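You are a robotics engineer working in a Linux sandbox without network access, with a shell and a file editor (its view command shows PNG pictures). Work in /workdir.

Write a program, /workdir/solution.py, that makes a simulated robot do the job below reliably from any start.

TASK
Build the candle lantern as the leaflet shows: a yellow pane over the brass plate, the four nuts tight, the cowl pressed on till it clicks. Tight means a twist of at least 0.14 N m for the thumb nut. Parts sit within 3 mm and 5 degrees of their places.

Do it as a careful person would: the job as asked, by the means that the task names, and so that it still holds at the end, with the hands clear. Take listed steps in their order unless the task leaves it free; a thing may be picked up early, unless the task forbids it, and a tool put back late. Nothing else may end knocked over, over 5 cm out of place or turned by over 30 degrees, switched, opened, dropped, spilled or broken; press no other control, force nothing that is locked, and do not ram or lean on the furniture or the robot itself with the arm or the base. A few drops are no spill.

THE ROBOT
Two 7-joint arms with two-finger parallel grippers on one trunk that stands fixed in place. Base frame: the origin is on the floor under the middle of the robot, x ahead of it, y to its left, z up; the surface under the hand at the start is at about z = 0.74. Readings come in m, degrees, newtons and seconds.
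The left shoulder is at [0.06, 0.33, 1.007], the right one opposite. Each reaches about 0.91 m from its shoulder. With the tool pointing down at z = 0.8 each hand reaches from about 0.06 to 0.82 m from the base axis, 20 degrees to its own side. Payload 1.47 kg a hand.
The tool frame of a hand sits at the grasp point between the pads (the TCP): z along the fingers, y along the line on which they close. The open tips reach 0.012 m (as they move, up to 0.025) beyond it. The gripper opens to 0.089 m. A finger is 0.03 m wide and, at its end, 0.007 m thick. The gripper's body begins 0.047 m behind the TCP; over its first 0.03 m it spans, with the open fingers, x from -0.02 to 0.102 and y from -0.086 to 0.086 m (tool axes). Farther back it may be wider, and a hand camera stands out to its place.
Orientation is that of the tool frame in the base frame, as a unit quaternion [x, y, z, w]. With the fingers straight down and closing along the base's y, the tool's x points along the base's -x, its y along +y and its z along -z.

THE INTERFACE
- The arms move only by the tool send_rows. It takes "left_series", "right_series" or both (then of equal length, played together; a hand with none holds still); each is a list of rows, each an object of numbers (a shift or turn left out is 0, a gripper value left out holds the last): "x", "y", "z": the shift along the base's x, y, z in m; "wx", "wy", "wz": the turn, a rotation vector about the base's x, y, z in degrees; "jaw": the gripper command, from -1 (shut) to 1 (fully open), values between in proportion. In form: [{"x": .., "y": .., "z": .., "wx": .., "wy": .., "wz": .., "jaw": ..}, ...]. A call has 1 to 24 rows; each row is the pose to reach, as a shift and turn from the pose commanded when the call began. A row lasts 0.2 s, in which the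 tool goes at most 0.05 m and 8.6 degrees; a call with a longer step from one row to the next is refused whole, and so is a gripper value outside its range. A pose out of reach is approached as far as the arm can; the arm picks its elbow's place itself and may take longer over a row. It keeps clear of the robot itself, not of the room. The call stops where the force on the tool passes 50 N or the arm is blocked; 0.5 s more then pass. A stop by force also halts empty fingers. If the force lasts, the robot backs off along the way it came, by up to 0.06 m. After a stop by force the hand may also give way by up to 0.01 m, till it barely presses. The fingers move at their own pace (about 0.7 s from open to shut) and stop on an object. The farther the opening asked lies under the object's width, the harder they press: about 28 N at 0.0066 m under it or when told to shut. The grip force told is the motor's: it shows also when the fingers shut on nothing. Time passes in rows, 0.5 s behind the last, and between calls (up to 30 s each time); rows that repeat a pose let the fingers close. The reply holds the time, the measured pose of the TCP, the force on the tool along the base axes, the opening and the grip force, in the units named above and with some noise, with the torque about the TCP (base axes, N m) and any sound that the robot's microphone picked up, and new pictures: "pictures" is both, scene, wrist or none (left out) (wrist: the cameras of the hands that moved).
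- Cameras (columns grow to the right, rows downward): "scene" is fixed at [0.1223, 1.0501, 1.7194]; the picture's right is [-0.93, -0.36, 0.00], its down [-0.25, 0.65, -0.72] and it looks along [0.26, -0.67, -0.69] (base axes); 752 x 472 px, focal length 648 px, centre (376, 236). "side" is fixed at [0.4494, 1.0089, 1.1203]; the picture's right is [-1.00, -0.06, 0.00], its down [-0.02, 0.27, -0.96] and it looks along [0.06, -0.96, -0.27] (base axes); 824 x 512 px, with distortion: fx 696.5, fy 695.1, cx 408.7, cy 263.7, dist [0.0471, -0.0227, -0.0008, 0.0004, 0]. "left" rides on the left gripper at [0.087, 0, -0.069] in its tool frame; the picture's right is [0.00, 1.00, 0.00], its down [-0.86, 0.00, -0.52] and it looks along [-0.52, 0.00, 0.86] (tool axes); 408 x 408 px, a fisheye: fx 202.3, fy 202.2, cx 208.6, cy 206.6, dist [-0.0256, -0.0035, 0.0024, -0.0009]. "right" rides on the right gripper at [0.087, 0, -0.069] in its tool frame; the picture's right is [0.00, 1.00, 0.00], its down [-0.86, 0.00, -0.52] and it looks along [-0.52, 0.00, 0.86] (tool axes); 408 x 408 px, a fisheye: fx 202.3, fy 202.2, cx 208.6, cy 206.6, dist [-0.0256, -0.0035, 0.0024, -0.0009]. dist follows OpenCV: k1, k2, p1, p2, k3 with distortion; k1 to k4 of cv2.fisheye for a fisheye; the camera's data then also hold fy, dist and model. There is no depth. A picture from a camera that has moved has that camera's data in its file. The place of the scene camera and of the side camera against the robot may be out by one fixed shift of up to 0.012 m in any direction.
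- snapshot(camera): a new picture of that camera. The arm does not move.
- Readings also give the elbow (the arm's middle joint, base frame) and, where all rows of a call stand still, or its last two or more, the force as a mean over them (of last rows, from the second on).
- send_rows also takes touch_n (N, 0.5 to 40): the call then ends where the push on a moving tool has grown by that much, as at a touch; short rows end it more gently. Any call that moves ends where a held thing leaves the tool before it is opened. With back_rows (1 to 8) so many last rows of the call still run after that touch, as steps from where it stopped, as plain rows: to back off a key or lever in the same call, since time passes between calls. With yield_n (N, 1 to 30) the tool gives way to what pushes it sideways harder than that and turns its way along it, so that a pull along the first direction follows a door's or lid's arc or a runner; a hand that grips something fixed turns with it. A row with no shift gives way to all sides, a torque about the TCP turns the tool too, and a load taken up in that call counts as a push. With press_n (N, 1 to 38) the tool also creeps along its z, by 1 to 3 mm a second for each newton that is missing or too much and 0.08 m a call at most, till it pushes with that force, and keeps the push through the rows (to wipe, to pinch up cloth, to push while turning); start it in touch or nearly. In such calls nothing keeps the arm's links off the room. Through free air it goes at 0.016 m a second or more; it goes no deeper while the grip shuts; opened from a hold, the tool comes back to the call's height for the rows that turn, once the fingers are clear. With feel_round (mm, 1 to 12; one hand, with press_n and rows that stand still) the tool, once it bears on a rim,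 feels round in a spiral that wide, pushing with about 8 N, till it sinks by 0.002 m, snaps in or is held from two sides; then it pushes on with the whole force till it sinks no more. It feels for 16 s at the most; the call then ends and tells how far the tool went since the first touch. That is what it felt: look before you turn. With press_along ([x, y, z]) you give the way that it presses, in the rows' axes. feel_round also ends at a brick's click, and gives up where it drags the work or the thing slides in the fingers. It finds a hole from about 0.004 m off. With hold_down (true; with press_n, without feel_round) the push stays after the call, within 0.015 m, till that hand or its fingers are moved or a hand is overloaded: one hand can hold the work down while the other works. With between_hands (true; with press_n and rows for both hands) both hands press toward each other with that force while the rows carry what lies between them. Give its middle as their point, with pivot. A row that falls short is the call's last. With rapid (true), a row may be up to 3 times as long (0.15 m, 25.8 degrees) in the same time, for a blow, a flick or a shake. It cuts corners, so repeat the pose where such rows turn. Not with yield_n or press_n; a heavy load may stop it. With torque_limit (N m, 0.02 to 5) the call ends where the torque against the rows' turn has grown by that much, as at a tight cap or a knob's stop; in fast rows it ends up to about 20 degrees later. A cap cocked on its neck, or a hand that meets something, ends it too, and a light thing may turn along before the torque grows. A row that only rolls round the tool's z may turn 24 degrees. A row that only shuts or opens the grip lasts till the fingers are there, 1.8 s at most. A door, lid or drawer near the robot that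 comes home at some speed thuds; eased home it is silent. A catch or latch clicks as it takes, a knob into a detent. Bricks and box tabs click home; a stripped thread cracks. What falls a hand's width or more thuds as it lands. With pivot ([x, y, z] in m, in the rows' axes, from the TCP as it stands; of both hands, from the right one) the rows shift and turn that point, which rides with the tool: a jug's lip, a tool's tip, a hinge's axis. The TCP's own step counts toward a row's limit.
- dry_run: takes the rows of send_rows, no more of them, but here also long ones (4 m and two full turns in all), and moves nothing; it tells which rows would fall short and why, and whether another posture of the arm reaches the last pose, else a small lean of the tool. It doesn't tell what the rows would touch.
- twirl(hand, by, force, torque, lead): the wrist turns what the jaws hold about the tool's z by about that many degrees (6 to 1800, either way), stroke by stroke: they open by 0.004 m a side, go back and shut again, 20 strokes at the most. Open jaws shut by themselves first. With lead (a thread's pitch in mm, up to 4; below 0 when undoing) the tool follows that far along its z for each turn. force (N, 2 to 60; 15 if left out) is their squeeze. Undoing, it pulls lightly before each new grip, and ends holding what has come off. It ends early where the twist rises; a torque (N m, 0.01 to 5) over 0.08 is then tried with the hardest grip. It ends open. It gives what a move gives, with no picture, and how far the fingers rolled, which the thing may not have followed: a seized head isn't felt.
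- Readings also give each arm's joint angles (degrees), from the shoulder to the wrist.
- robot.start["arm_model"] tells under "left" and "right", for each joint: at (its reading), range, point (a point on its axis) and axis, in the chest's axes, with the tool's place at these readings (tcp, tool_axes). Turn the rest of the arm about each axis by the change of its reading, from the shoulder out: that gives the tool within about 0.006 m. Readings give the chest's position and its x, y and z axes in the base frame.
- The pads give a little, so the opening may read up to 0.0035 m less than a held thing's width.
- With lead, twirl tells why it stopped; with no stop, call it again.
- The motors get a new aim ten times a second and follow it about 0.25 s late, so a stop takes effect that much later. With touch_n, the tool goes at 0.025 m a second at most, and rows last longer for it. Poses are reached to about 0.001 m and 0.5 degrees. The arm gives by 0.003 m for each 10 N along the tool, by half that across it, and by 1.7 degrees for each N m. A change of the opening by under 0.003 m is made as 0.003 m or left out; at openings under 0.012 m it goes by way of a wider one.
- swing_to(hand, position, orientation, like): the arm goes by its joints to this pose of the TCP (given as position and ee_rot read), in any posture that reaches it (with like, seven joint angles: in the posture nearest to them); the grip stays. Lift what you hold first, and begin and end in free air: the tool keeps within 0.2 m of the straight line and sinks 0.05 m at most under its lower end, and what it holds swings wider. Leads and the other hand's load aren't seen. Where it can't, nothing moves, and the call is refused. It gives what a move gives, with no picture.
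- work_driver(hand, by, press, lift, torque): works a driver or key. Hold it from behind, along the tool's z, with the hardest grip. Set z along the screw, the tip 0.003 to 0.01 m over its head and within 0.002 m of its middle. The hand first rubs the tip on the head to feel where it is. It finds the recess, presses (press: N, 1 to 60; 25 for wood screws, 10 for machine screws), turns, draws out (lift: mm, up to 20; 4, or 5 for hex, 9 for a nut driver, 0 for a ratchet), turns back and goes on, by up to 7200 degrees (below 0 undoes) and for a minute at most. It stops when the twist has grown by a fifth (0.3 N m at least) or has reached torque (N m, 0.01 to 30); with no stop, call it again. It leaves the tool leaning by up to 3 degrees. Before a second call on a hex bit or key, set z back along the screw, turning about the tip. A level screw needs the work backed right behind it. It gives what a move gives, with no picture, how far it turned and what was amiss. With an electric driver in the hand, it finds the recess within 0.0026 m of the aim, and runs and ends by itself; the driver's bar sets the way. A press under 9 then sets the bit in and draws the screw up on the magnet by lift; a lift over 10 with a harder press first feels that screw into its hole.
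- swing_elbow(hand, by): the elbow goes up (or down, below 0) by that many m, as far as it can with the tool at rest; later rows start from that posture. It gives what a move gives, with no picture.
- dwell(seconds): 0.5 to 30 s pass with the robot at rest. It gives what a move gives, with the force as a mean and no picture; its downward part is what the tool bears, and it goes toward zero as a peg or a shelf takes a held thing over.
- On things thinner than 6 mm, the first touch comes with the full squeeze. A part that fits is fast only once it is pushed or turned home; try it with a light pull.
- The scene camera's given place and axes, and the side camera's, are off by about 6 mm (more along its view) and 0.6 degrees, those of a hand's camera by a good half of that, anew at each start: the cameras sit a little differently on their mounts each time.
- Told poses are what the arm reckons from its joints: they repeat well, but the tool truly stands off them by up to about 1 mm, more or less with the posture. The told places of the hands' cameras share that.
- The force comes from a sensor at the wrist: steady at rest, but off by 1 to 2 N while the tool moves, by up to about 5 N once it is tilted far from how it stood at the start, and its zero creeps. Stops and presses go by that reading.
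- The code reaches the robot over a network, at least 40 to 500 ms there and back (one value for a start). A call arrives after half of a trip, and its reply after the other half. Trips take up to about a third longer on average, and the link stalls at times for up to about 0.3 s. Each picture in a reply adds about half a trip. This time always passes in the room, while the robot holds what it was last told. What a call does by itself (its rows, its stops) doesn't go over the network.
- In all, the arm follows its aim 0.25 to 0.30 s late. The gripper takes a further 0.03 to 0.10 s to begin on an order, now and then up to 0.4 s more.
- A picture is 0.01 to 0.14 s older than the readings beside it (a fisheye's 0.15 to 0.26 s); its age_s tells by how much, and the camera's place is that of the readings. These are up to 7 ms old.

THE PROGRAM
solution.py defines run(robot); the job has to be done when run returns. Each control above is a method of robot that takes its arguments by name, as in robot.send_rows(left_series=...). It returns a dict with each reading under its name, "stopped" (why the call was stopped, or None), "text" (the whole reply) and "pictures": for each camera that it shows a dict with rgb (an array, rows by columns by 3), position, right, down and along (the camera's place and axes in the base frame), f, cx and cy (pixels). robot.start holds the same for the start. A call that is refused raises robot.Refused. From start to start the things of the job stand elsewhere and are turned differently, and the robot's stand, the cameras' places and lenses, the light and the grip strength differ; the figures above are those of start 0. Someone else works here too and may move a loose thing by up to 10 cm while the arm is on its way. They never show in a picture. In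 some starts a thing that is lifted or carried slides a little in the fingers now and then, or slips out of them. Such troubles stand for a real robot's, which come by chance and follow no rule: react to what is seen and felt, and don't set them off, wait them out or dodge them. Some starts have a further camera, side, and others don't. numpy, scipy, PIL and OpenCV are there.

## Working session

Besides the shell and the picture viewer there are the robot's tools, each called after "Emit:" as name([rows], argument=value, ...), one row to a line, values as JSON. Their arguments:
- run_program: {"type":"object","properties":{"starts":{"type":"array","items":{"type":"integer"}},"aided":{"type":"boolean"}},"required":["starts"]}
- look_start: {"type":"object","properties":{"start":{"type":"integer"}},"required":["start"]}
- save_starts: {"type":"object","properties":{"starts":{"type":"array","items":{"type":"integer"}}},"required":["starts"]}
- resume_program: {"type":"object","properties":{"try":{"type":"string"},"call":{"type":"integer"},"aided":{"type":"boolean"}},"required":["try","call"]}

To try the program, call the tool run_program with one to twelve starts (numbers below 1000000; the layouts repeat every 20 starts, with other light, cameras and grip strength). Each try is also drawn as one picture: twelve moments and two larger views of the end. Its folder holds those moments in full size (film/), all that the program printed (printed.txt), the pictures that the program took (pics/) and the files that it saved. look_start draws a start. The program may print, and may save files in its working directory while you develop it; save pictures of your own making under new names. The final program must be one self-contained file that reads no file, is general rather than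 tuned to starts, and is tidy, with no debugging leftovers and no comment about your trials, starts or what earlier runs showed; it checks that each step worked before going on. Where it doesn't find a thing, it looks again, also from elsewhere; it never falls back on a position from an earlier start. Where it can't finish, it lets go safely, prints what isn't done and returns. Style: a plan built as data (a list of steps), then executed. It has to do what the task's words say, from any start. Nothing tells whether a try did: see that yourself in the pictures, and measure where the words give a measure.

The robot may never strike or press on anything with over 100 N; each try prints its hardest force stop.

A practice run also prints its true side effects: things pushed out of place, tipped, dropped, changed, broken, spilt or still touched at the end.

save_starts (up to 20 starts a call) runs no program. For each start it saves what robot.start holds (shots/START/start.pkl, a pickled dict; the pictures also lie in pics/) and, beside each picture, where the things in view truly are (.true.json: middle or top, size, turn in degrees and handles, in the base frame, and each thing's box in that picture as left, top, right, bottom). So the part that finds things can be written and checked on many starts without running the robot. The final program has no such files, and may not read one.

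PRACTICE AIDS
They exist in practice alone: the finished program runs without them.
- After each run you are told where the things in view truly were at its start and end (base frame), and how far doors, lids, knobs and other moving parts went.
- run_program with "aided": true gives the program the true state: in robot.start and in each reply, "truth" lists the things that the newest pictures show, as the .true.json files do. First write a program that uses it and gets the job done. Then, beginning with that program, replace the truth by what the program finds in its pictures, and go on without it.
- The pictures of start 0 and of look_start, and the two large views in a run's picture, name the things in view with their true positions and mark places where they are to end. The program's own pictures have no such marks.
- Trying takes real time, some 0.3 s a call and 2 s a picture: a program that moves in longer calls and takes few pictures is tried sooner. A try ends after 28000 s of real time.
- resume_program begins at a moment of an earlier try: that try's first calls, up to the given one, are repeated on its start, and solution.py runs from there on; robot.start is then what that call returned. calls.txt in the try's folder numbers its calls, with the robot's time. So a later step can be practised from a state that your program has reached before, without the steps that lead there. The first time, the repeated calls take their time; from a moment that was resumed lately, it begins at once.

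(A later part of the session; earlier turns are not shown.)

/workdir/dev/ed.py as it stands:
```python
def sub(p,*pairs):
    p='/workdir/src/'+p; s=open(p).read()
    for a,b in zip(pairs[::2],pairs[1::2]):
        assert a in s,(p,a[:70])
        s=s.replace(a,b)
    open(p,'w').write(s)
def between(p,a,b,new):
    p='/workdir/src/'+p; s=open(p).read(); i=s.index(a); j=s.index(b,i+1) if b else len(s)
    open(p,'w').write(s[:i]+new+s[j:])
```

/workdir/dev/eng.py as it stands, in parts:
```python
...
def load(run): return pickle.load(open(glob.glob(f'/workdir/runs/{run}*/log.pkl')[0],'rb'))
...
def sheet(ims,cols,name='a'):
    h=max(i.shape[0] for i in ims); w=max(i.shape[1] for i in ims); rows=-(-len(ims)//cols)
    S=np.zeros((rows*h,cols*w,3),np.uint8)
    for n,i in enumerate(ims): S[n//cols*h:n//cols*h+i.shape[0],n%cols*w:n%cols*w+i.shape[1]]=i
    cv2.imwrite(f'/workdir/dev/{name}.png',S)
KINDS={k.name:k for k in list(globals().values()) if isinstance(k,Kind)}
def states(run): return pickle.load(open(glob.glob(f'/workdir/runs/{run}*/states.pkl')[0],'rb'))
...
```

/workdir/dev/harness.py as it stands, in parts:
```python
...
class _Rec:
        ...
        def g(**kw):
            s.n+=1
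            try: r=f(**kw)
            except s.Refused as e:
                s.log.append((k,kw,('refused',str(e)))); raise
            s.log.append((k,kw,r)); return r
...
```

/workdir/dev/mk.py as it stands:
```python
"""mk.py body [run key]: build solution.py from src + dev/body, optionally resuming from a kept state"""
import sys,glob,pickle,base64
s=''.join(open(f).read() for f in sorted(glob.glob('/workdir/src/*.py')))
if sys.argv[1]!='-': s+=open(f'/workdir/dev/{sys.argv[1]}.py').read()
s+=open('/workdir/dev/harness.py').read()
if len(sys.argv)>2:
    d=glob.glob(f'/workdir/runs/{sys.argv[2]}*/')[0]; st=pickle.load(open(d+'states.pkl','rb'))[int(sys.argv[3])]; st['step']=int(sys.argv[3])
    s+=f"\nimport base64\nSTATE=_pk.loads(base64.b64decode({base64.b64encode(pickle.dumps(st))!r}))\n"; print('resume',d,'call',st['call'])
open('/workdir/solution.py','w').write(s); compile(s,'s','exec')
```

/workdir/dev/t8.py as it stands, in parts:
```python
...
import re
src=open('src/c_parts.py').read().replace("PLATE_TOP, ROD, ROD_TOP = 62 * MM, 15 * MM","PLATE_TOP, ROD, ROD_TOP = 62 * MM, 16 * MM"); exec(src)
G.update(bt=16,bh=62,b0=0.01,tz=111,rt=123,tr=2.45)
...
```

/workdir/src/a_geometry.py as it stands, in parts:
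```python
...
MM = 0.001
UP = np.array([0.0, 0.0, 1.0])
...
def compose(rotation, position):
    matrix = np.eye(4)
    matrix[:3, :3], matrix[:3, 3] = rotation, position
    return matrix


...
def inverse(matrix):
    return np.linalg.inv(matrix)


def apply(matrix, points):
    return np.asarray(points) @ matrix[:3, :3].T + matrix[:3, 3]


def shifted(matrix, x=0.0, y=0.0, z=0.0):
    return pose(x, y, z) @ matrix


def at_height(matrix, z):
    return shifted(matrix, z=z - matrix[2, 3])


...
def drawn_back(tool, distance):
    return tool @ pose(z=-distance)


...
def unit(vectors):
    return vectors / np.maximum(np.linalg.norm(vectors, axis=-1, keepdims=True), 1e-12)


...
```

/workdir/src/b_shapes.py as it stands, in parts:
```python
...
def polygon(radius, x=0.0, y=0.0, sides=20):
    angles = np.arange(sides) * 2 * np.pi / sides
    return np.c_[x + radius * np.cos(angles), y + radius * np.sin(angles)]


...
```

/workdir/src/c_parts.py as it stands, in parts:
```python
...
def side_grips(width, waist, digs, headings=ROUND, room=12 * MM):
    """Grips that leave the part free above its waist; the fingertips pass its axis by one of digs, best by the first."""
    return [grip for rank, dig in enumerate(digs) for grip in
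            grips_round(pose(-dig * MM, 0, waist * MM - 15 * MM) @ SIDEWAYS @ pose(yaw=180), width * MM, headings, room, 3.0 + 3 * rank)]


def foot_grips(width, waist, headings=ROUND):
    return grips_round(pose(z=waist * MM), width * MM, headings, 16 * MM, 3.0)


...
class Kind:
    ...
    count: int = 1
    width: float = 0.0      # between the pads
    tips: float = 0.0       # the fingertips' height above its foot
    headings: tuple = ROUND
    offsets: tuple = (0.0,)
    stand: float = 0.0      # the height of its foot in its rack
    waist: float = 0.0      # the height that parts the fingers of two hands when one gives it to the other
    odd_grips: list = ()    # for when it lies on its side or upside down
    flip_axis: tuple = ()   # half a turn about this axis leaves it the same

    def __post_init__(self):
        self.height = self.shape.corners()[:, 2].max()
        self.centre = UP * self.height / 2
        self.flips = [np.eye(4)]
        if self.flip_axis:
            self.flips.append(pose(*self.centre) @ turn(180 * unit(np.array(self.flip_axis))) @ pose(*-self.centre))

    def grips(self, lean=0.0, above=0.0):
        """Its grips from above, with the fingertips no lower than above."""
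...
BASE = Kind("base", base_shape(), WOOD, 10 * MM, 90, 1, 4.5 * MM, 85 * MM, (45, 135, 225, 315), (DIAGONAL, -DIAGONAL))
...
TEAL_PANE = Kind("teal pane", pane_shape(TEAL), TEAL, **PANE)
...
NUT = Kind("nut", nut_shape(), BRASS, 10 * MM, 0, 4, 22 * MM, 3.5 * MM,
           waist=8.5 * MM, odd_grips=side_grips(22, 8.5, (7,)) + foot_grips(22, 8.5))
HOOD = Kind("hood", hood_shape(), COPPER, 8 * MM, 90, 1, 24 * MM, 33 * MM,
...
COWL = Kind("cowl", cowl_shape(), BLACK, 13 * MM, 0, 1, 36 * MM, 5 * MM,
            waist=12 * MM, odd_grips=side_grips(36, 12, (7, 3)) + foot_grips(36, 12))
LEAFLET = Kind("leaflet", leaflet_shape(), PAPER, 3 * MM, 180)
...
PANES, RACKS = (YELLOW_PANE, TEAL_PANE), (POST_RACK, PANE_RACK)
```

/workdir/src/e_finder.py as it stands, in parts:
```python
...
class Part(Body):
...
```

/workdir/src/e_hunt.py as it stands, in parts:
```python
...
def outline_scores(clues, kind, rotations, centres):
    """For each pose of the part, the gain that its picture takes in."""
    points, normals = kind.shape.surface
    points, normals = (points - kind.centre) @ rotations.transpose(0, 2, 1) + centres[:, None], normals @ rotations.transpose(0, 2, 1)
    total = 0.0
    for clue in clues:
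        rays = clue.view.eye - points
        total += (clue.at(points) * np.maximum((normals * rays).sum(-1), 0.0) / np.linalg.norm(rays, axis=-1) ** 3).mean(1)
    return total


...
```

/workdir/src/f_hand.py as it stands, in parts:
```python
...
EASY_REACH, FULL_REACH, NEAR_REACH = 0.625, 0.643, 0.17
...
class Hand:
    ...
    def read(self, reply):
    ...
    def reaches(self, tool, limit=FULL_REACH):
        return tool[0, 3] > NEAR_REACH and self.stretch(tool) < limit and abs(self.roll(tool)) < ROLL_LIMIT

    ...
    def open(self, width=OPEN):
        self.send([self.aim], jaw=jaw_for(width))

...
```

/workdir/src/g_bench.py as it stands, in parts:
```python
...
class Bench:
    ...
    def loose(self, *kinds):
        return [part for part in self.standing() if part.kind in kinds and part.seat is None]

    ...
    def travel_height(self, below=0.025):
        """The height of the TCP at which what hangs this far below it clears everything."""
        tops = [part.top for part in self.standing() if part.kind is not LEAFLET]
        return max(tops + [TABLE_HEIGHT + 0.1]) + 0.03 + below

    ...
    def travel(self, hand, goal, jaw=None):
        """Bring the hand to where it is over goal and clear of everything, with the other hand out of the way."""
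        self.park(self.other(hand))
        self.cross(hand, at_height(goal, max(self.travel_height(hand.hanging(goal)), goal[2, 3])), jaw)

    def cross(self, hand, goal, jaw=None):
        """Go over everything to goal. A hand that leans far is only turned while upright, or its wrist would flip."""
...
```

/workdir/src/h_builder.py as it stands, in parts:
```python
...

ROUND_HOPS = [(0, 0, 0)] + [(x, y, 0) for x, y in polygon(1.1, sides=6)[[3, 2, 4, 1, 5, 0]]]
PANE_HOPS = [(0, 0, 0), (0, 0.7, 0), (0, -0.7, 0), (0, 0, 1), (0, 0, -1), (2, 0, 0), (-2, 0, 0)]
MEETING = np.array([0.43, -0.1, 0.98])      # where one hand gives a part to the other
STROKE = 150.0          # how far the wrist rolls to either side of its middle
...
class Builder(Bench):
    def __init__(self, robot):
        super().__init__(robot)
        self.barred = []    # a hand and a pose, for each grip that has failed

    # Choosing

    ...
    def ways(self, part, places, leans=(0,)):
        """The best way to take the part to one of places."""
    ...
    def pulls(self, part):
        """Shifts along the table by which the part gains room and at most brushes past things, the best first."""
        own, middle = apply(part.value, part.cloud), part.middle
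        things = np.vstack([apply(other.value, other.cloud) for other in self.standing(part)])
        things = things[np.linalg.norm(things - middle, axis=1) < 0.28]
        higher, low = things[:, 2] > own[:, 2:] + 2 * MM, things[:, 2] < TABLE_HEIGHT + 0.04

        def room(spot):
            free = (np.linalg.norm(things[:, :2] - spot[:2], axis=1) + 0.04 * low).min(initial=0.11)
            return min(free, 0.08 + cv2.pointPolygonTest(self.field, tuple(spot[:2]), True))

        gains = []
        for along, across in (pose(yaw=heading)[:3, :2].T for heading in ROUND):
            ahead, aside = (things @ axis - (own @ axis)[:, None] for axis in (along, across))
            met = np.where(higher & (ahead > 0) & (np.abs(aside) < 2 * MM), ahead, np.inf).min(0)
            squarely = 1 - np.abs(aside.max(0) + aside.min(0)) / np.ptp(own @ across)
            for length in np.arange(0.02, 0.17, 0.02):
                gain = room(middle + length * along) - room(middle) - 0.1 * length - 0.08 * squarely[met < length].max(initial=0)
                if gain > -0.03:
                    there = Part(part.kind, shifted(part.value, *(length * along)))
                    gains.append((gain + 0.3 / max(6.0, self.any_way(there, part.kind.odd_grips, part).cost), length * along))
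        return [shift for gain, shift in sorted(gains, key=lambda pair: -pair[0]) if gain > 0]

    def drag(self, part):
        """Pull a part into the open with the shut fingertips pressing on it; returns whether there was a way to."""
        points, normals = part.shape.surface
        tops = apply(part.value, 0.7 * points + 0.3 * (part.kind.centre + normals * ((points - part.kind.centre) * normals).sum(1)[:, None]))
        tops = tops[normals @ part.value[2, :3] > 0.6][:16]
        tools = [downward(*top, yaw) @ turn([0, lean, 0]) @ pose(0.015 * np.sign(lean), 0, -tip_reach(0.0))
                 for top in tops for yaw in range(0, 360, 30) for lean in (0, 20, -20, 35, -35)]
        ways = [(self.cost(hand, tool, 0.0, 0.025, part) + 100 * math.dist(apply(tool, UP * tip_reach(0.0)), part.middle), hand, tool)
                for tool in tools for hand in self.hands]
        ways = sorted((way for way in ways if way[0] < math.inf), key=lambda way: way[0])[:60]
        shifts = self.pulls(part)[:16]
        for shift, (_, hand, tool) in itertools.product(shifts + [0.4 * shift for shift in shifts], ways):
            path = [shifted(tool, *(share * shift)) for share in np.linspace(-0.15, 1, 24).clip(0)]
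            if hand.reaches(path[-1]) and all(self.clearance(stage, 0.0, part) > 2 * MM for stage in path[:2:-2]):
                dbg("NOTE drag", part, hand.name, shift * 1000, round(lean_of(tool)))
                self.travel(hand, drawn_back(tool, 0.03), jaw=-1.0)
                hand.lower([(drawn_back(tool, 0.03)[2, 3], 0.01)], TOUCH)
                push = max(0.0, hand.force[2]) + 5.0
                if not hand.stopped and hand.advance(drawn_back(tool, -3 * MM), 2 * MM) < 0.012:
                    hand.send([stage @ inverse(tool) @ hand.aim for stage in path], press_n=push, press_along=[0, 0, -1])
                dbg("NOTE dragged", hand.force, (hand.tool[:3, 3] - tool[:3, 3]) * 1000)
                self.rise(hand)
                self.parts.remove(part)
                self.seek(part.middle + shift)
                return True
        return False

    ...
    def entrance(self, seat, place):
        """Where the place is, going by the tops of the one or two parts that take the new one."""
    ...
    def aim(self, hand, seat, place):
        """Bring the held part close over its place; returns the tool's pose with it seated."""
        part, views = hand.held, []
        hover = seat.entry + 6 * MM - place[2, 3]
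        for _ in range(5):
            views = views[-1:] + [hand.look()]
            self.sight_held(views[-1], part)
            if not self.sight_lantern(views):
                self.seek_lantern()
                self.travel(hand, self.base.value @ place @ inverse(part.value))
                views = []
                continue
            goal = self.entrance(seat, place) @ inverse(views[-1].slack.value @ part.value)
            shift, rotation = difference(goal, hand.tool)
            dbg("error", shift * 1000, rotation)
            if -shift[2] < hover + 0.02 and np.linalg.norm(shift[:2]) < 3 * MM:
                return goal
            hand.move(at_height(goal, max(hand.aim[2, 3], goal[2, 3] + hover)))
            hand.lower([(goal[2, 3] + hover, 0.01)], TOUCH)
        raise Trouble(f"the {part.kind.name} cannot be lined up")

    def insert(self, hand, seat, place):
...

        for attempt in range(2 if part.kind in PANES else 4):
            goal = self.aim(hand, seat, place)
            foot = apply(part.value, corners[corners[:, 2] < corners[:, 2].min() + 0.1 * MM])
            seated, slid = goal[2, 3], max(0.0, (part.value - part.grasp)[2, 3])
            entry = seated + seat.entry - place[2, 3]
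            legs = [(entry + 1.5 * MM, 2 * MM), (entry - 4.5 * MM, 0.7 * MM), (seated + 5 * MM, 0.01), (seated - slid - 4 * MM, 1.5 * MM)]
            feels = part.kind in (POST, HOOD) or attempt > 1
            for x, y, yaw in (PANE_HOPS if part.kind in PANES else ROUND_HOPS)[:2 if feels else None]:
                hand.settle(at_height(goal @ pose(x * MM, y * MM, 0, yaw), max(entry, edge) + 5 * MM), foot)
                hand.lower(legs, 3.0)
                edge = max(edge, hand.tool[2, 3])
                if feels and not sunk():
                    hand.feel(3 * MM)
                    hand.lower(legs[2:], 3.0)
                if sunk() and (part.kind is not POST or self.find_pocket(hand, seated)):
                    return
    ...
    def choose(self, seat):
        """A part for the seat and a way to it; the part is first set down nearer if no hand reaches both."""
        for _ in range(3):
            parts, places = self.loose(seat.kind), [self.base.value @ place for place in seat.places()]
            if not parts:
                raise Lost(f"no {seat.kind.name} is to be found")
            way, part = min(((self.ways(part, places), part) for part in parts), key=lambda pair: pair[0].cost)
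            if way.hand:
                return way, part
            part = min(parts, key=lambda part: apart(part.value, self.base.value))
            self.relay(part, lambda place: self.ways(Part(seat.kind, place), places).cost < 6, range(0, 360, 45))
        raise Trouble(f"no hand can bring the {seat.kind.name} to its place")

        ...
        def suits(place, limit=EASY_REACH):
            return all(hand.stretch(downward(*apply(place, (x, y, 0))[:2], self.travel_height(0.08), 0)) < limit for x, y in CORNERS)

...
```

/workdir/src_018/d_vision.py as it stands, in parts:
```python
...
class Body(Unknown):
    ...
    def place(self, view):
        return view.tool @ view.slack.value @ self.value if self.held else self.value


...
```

```bash
cd /workdir; cat > /tmp/e2.py <<'EOF'
exec(open('/workdir/dev/ed.py').read())
sub('c_parts.py','''    flip_axis: tuple = ()   # half a turn about this axis leaves it the same
''','''    flip_axis: tuple = ()   # half a turn about this axis leaves it the same
    parallax: float = 0.0   # what the camera's slanted view puts its aim out by, along the tool's x
''','''odd_grips=side_grips(22, 8.5, (7,)) + foot_grips(22, 8.5))''','''odd_grips=side_grips(22, 8.5, (7,)) + foot_grips(22, 8.5), parallax=0.8 * MM)''',
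'''odd_grips=side_grips(36, 12, (7, 3)) + foot_grips(36, 12))''','''odd_grips=side_grips(36, 12, (7, 3)) + foot_grips(36, 12), parallax=-0.5 * MM)''')
sub('h_builder.py','''ROUND_HOPS = [(0, 0, 0)] + [(x, y, 0) for x, y in polygon(1.1, sides=6)[[3, 2, 4, 1, 5, 0]]]
PANE_HOPS = [(0, 0, 0), (0, 0.7, 0), (0, -0.7, 0), (0, 0, 1), (0, 0, -1), (2, 0, 0), (-2, 0, 0)]
''','''ROUND_HOPS = np.array([(0, 0, 0)] + [(x, y, 0) for x, y in polygon(0.8, sides=6)[[3, 0, 2, 5, 4, 1]]])       # mm, mm, degrees
PANE_HOPS = [(0, 0, 0), (0, 0.7, 0), (0, -0.7, 0), (0, 0, 1), (0, 0, -1), (2, 0, 0), (-2, 0, 0)]
''','''(PANE_HOPS if part.kind in PANES else ROUND_HOPS)[:2 if feels else None]''','''(PANE_HOPS if part.kind in PANES else ROUND_HOPS * (1 + 0.8 * attempt))[:2 if feels else None]''',
'''            goal = self.entrance(seat, place) @ inverse(views[-1].slack.value @ part.value)
''','''            goal = self.entrance(seat, place) @ inverse(views[-1].slack.value @ shifted(part.value, x=part.kind.parallax))
''','''        for _ in range(3):
            parts, places = self.loose(seat.kind), [self.base.value @ place for place in seat.places()]
''','''        def suits(place):
            way = self.ways(Part(seat.kind, place), places)
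            return way.cost < 6 and way.hand.reaches(at_height(place @ way.grip.place, self.travel_height(way.grip.place[2, 3])), EASY_REACH)

        for _ in range(3):
            parts, places = self.loose(seat.kind), [self.base.value @ place for place in seat.places()]
''','''lambda place: self.ways(Part(seat.kind, place), places).cost < 6, range(0, 360, 45))''','''suits, range(0, 360, 45))''',
'''        self.barred = []    # a hand and a pose, for each grip that has failed
''','''        self.barred = []    # a hand and a pose, for each grip that has failed
        self.dragged = []   # where a part lay and which way it was pulled, for each pull
''','''            ahead, aside = (things''','''            if any(math.dist(spot, middle) < 8 * MM and way @ along > 0.8 for spot, way in self.dragged):
                continue
            ahead, aside = (things''',
'''                self.travel(hand, drawn_back(tool, 0.03), jaw=-1.0)
''','''                self.dragged.append((part.middle, unit(shift)))
                self.travel(hand, drawn_back(tool, 0.03), jaw=-1.0)
''')
sub('e_hunt.py','''(normals * rays).sum(-1), 0.0) / np.linalg.norm(rays, axis=-1) ** 3).mean(1)''','''(normals * unit(rays)).sum(-1), 0.0) / np.maximum((rays ** 2).sum(-1), 0.12 ** 2)).mean(1)''')
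EOF
python /tmp/e2.py; cat dev/t37.py | head -40; dev/lg.sh 023_start83 'hunt|drag' 296 400 | cut -c1-150
```

```text
"""what blocks the grips of fallen parts"""
exec(open('/workdir/dev/t31.py').read().split("if __name__")[0])
import collections
class R:
    def __init__(s,L): s.start=L[0][2]
def fallen():
  for s in (60,62,63,65,66,67,68,69):
    L=load(f'020_start{s}'); S=states(f'020_start{s}'); b=Builder(R(L))
    for n,k,ids,key,F,E in pickle.load(open(f'/tmp/hunt_{s}.pkl','rb')):
        p=Part(KINDS[k],F[0][0]); p.value=min((p.value @ flip for flip in p.kind.flips), key=tilt_of)
        if not p.kind.period and 10<tilt_of(p.value)<170: p.value=p.value@pose(yaw=math.degrees(math.atan2(p.value[2,1],p.value[2,0])))
        if F[0][4]>0.45:
            b.parts=[]
            for a,v,seat in S[key]['parts']: q=Part(KINDS[a],v); q.seat=seat; b.parts.append(q)
            b.base=next(q for q in b.parts if q.kind is BASE)
            b.parts.append(p); b.field=cv2.convexHull(np.vstack([apply(v,KINDS[a].shape.corners()) for a,v,_ in S[1]['parts'] if a!='leaflet'])[:,:2].astype(np.float32))
            yield s,n,b,p
if __name__=='__main__':
  for s,n,b,p in fallen():
    if b.any_way(p).cost<99: continue
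    print(s,n,p.kind.name,round(tilt_of(p.value)),(p.middle*1000).round())
    v=p.value
    for f in p.kind.flips:
      for g in [*p.kind.grips(),*p.kind.odd_grips]:
        t=v@f@g.place
        if lean_of(t)>46: continue
        gap=g.width+g.room; G=gripper_shape(gap); why=[]
        low=apply(t,G.corners())[:,2].min()-TABLE_HEIGHT
        if low<0.0001: why.append(f'table{low*1000:.1f}')
        for q in b.standing(p):
            for st in (t,drawn_back(t,0.05)):
                loc=apply(inverse(st)@q.value,q.cloud); d=G.distance(loc)
                if d.min()<0.0006 and q.kind is not LEAFLET: why.append(f'{q.kind.name}{d.min()*1000:.0f}@{(loc[d.argmin()]*1000).round().astype(int)}'); break
        print('   ',f'w{g.width*1000:.0f} l{lean_of(t):.0f}',[h.name[0] for h in b.hands if h.reaches(t)],*why[:3])
309: NOTE hunt [teal pane [559.97 202.92 767.32] yaw -4.27 n [-19.38 -53.92] sup 0.96/492] tilt 90 0.85 21 0.9925
319: NOTE hunt [teal pane [560. 202.9 767.57] yaw 78.72 n [-19.48 -53.89] sup 0.94/803] tilt 90 0.85 47.9 0.9592
319: NOTE drag [teal pane [560. 202.9 767.57] yaw 78.72 n [-19.48 -53.89] sup 0.94/803] left [77.27 20.71 0. ] 0
323: NOTE dragged [ 0. -0.4 1.2] [76.67 20.88 -3.66]
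333: NOTE hunt [teal pane [632.85 222.55 756.06] yaw 77.37 n [-17.8 -54.42] sup 0.93/555] tilt 88 0.84 21.7 0.9965
343: NOTE hunt [teal pane [632.94 222.7 755.68] yaw 77.95 n [-17.75 -54.43] sup 0.93/921] tilt 88 0.84 46 0.998
343: NOTE drag [teal pane [632.94 222.7 755.68] yaw 77.95 n [-17.75 -54.43] sup 0.93/921] left [19.32 -5.18 0. ] 0
347: NOTE dragged [ 0.2 -0.4 -0.2] [ 20.72 -5.11 -16.94]
358: NOTE hunt [teal pane [643.73 220.83 741.38] yaw 55.13 n [-11.67 -56.1 ] sup 0.95/354] tilt 90 0.88 18.4 0.9764
369: NOTE hunt [teal pane [626.13 136.68 741.38] yaw 54.73 n [11.9 56.05] sup 0.98/729] tilt 90 0.93 40.4 0.9607
```

```bash
cd /workdir; cat > dev/t43.py <<'EOF'
"""rebuild a bench from a run's last kept state, with one part put at a hunted pose"""
exec(open('/workdir/dev/eng.py').read())
import re
class R:
    def __init__(s,L): s.start=L[0][2]
def parse(line):
    m=re.search(r'\[([a-z ]+) \[(.*?)\] yaw (\S+) n \[(.*?)\].*tilt (\d+)',line)
    n=np.array(m[4].split(),float)/57.3; z=np.r_[n,math.cos(math.radians(float(m[5])))]; z=unit(z)
    # y axis from yaw
    yaw=math.radians(float(m[3])); h=np.array([-math.sin(yaw),math.cos(yaw),0]); 
    y=unit(h+UP*(-(h@z)/z[2])) if abs(z[2])>0.2 else None
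    return KINDS[m[1]],np.array(m[2].split(),float)/1000,z,y
def bench(run,call):
    L=load(run); S=states(run); st=[s for s in S.values() if s['call']<=call][-1]; b=Builder(R(L)); b.table=st['table']; b.field=st['field']
    for a,v,seat in st['parts']: q=Part(KINDS[a],v); q.seat=seat; b.parts.append(q)
    b.base=next(q for q in b.parts if q.kind is BASE); return b
def plot(b,p,size=480,k=1100):
    im=np.full((size,size,3),255,np.uint8); c=p.middle
    for q in b.parts:
        P=apply(q.value,q.cloud)
        for x,y,z in P[np.argsort(P[:,2])]:
            h=int(np.clip((z-.74)/0.03,0,1)*255)
            cv2.circle(im,(int(size/2-(y-c[1])*k),int(size/2-(x-c[0])*k)),1,(0,h,255-h) if q is p else (255-h,0,0),-1)
    F=b.field[:,0]; cv2.polylines(im,[np.c_[size/2-(F[:,1]-c[1])*k,size/2-(F[:,0]-c[0])*k].astype(np.int32)],True,(0,160,0))
    return im
if __name__=='__main__':
    b=bench('023_start83',397)
    old=min(b.loose(TEAL_PANE),key=lambda p:0)
    z=unit(np.array([11.9,56.05,0])); y=UP; p=Part(TEAL_PANE,compose(np.c_[np.cross(y,z),y,z],[.62613,.13668,.74138])); b.parts=[q for q in b.parts if q.kind is not TEAL_PANE or q.seat is not None]+[p]
    print([(q.kind.name,q.seat is not None) for q in b.parts])
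    t=time.time(); print([ (s*1000).round() for s in b.pulls(p)],time.time()-t)
    sheet([plot(b,p,600)],1)
EOF
python dev/t43.py
```

```text
[('leaflet', False), ('base', True), ('frame', False), ('hood', False), ('candle', True), ('post', True), ('post', True), ('post', True), ('teal pane', True), ('yellow pane', True), ('yellow pane', True), ('dish', True), ('cowl', False), ('nut', False), ('nut', False), ('nut', False), ('nut', False), ('post rack', False), ('pane rack', False), ('post', True), ('teal pane', False)]
[] 0.19266700744628906
```

View /workdir/dev/a.png

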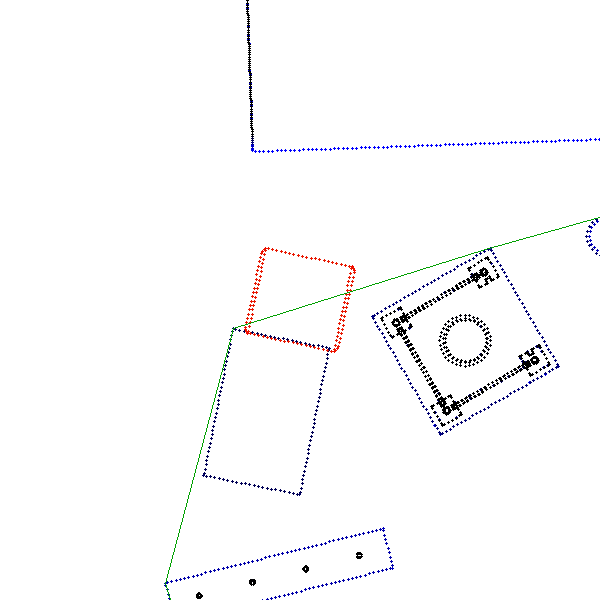

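```bash
cd /workdir; cat > /tmp/e3.py <<'EOF'
exec(open('/workdir/dev/ed.py').read())
sub('h_builder.py','''return min(free, 0.08 + cv2.pointPolygonTest(self.field, tuple(spot[:2]), True))''','''return min(free, 0.2 + cv2.pointPolygonTest(self.field, tuple(spot[:2]), True), *(spot[:2] - self.table[0]))''')
EOF
python /tmp/e3.py; cat >> dev/t43.py <<'EOF'
    class Stop(Exception): pass
    def tr(h,g,jaw=None): print('drag would go',h.name,g[:3,3],b.dragged); raise Stop
    b.travel=tr
    try: print(b.drag(p))
    except Stop: pass
    print(b.table)
EOF
python dev/t43.py | tail -3; python dev/mk.py -
```

```text
[array([ 31., 116.,   0.]), array([26., 97.,  0.]), array([ 36., 135.,   0.]), array([21., 77.,  0.]), array([16., 58.,  0.]), array([  0., 140.,   0.]), array([50., 87.,  0.]), array([40., 69.,  0.]), array([  0., 120.,   0.]), array([ 41., 155.,   0.]), array([ 60., 104.,   0.]), array([30., 52.,  0.]), array([  0., 160.,   0.])] 0.4078092575073242
drag would go left [0.64 0.18 0.8 ] [(array([0.64, 0.18, 0.74]), array([0.26, 0.97, 0.  ]))]
((np.float64(0.23500000000000001), np.float64(-0.58)), (0.92, 0.68))
```

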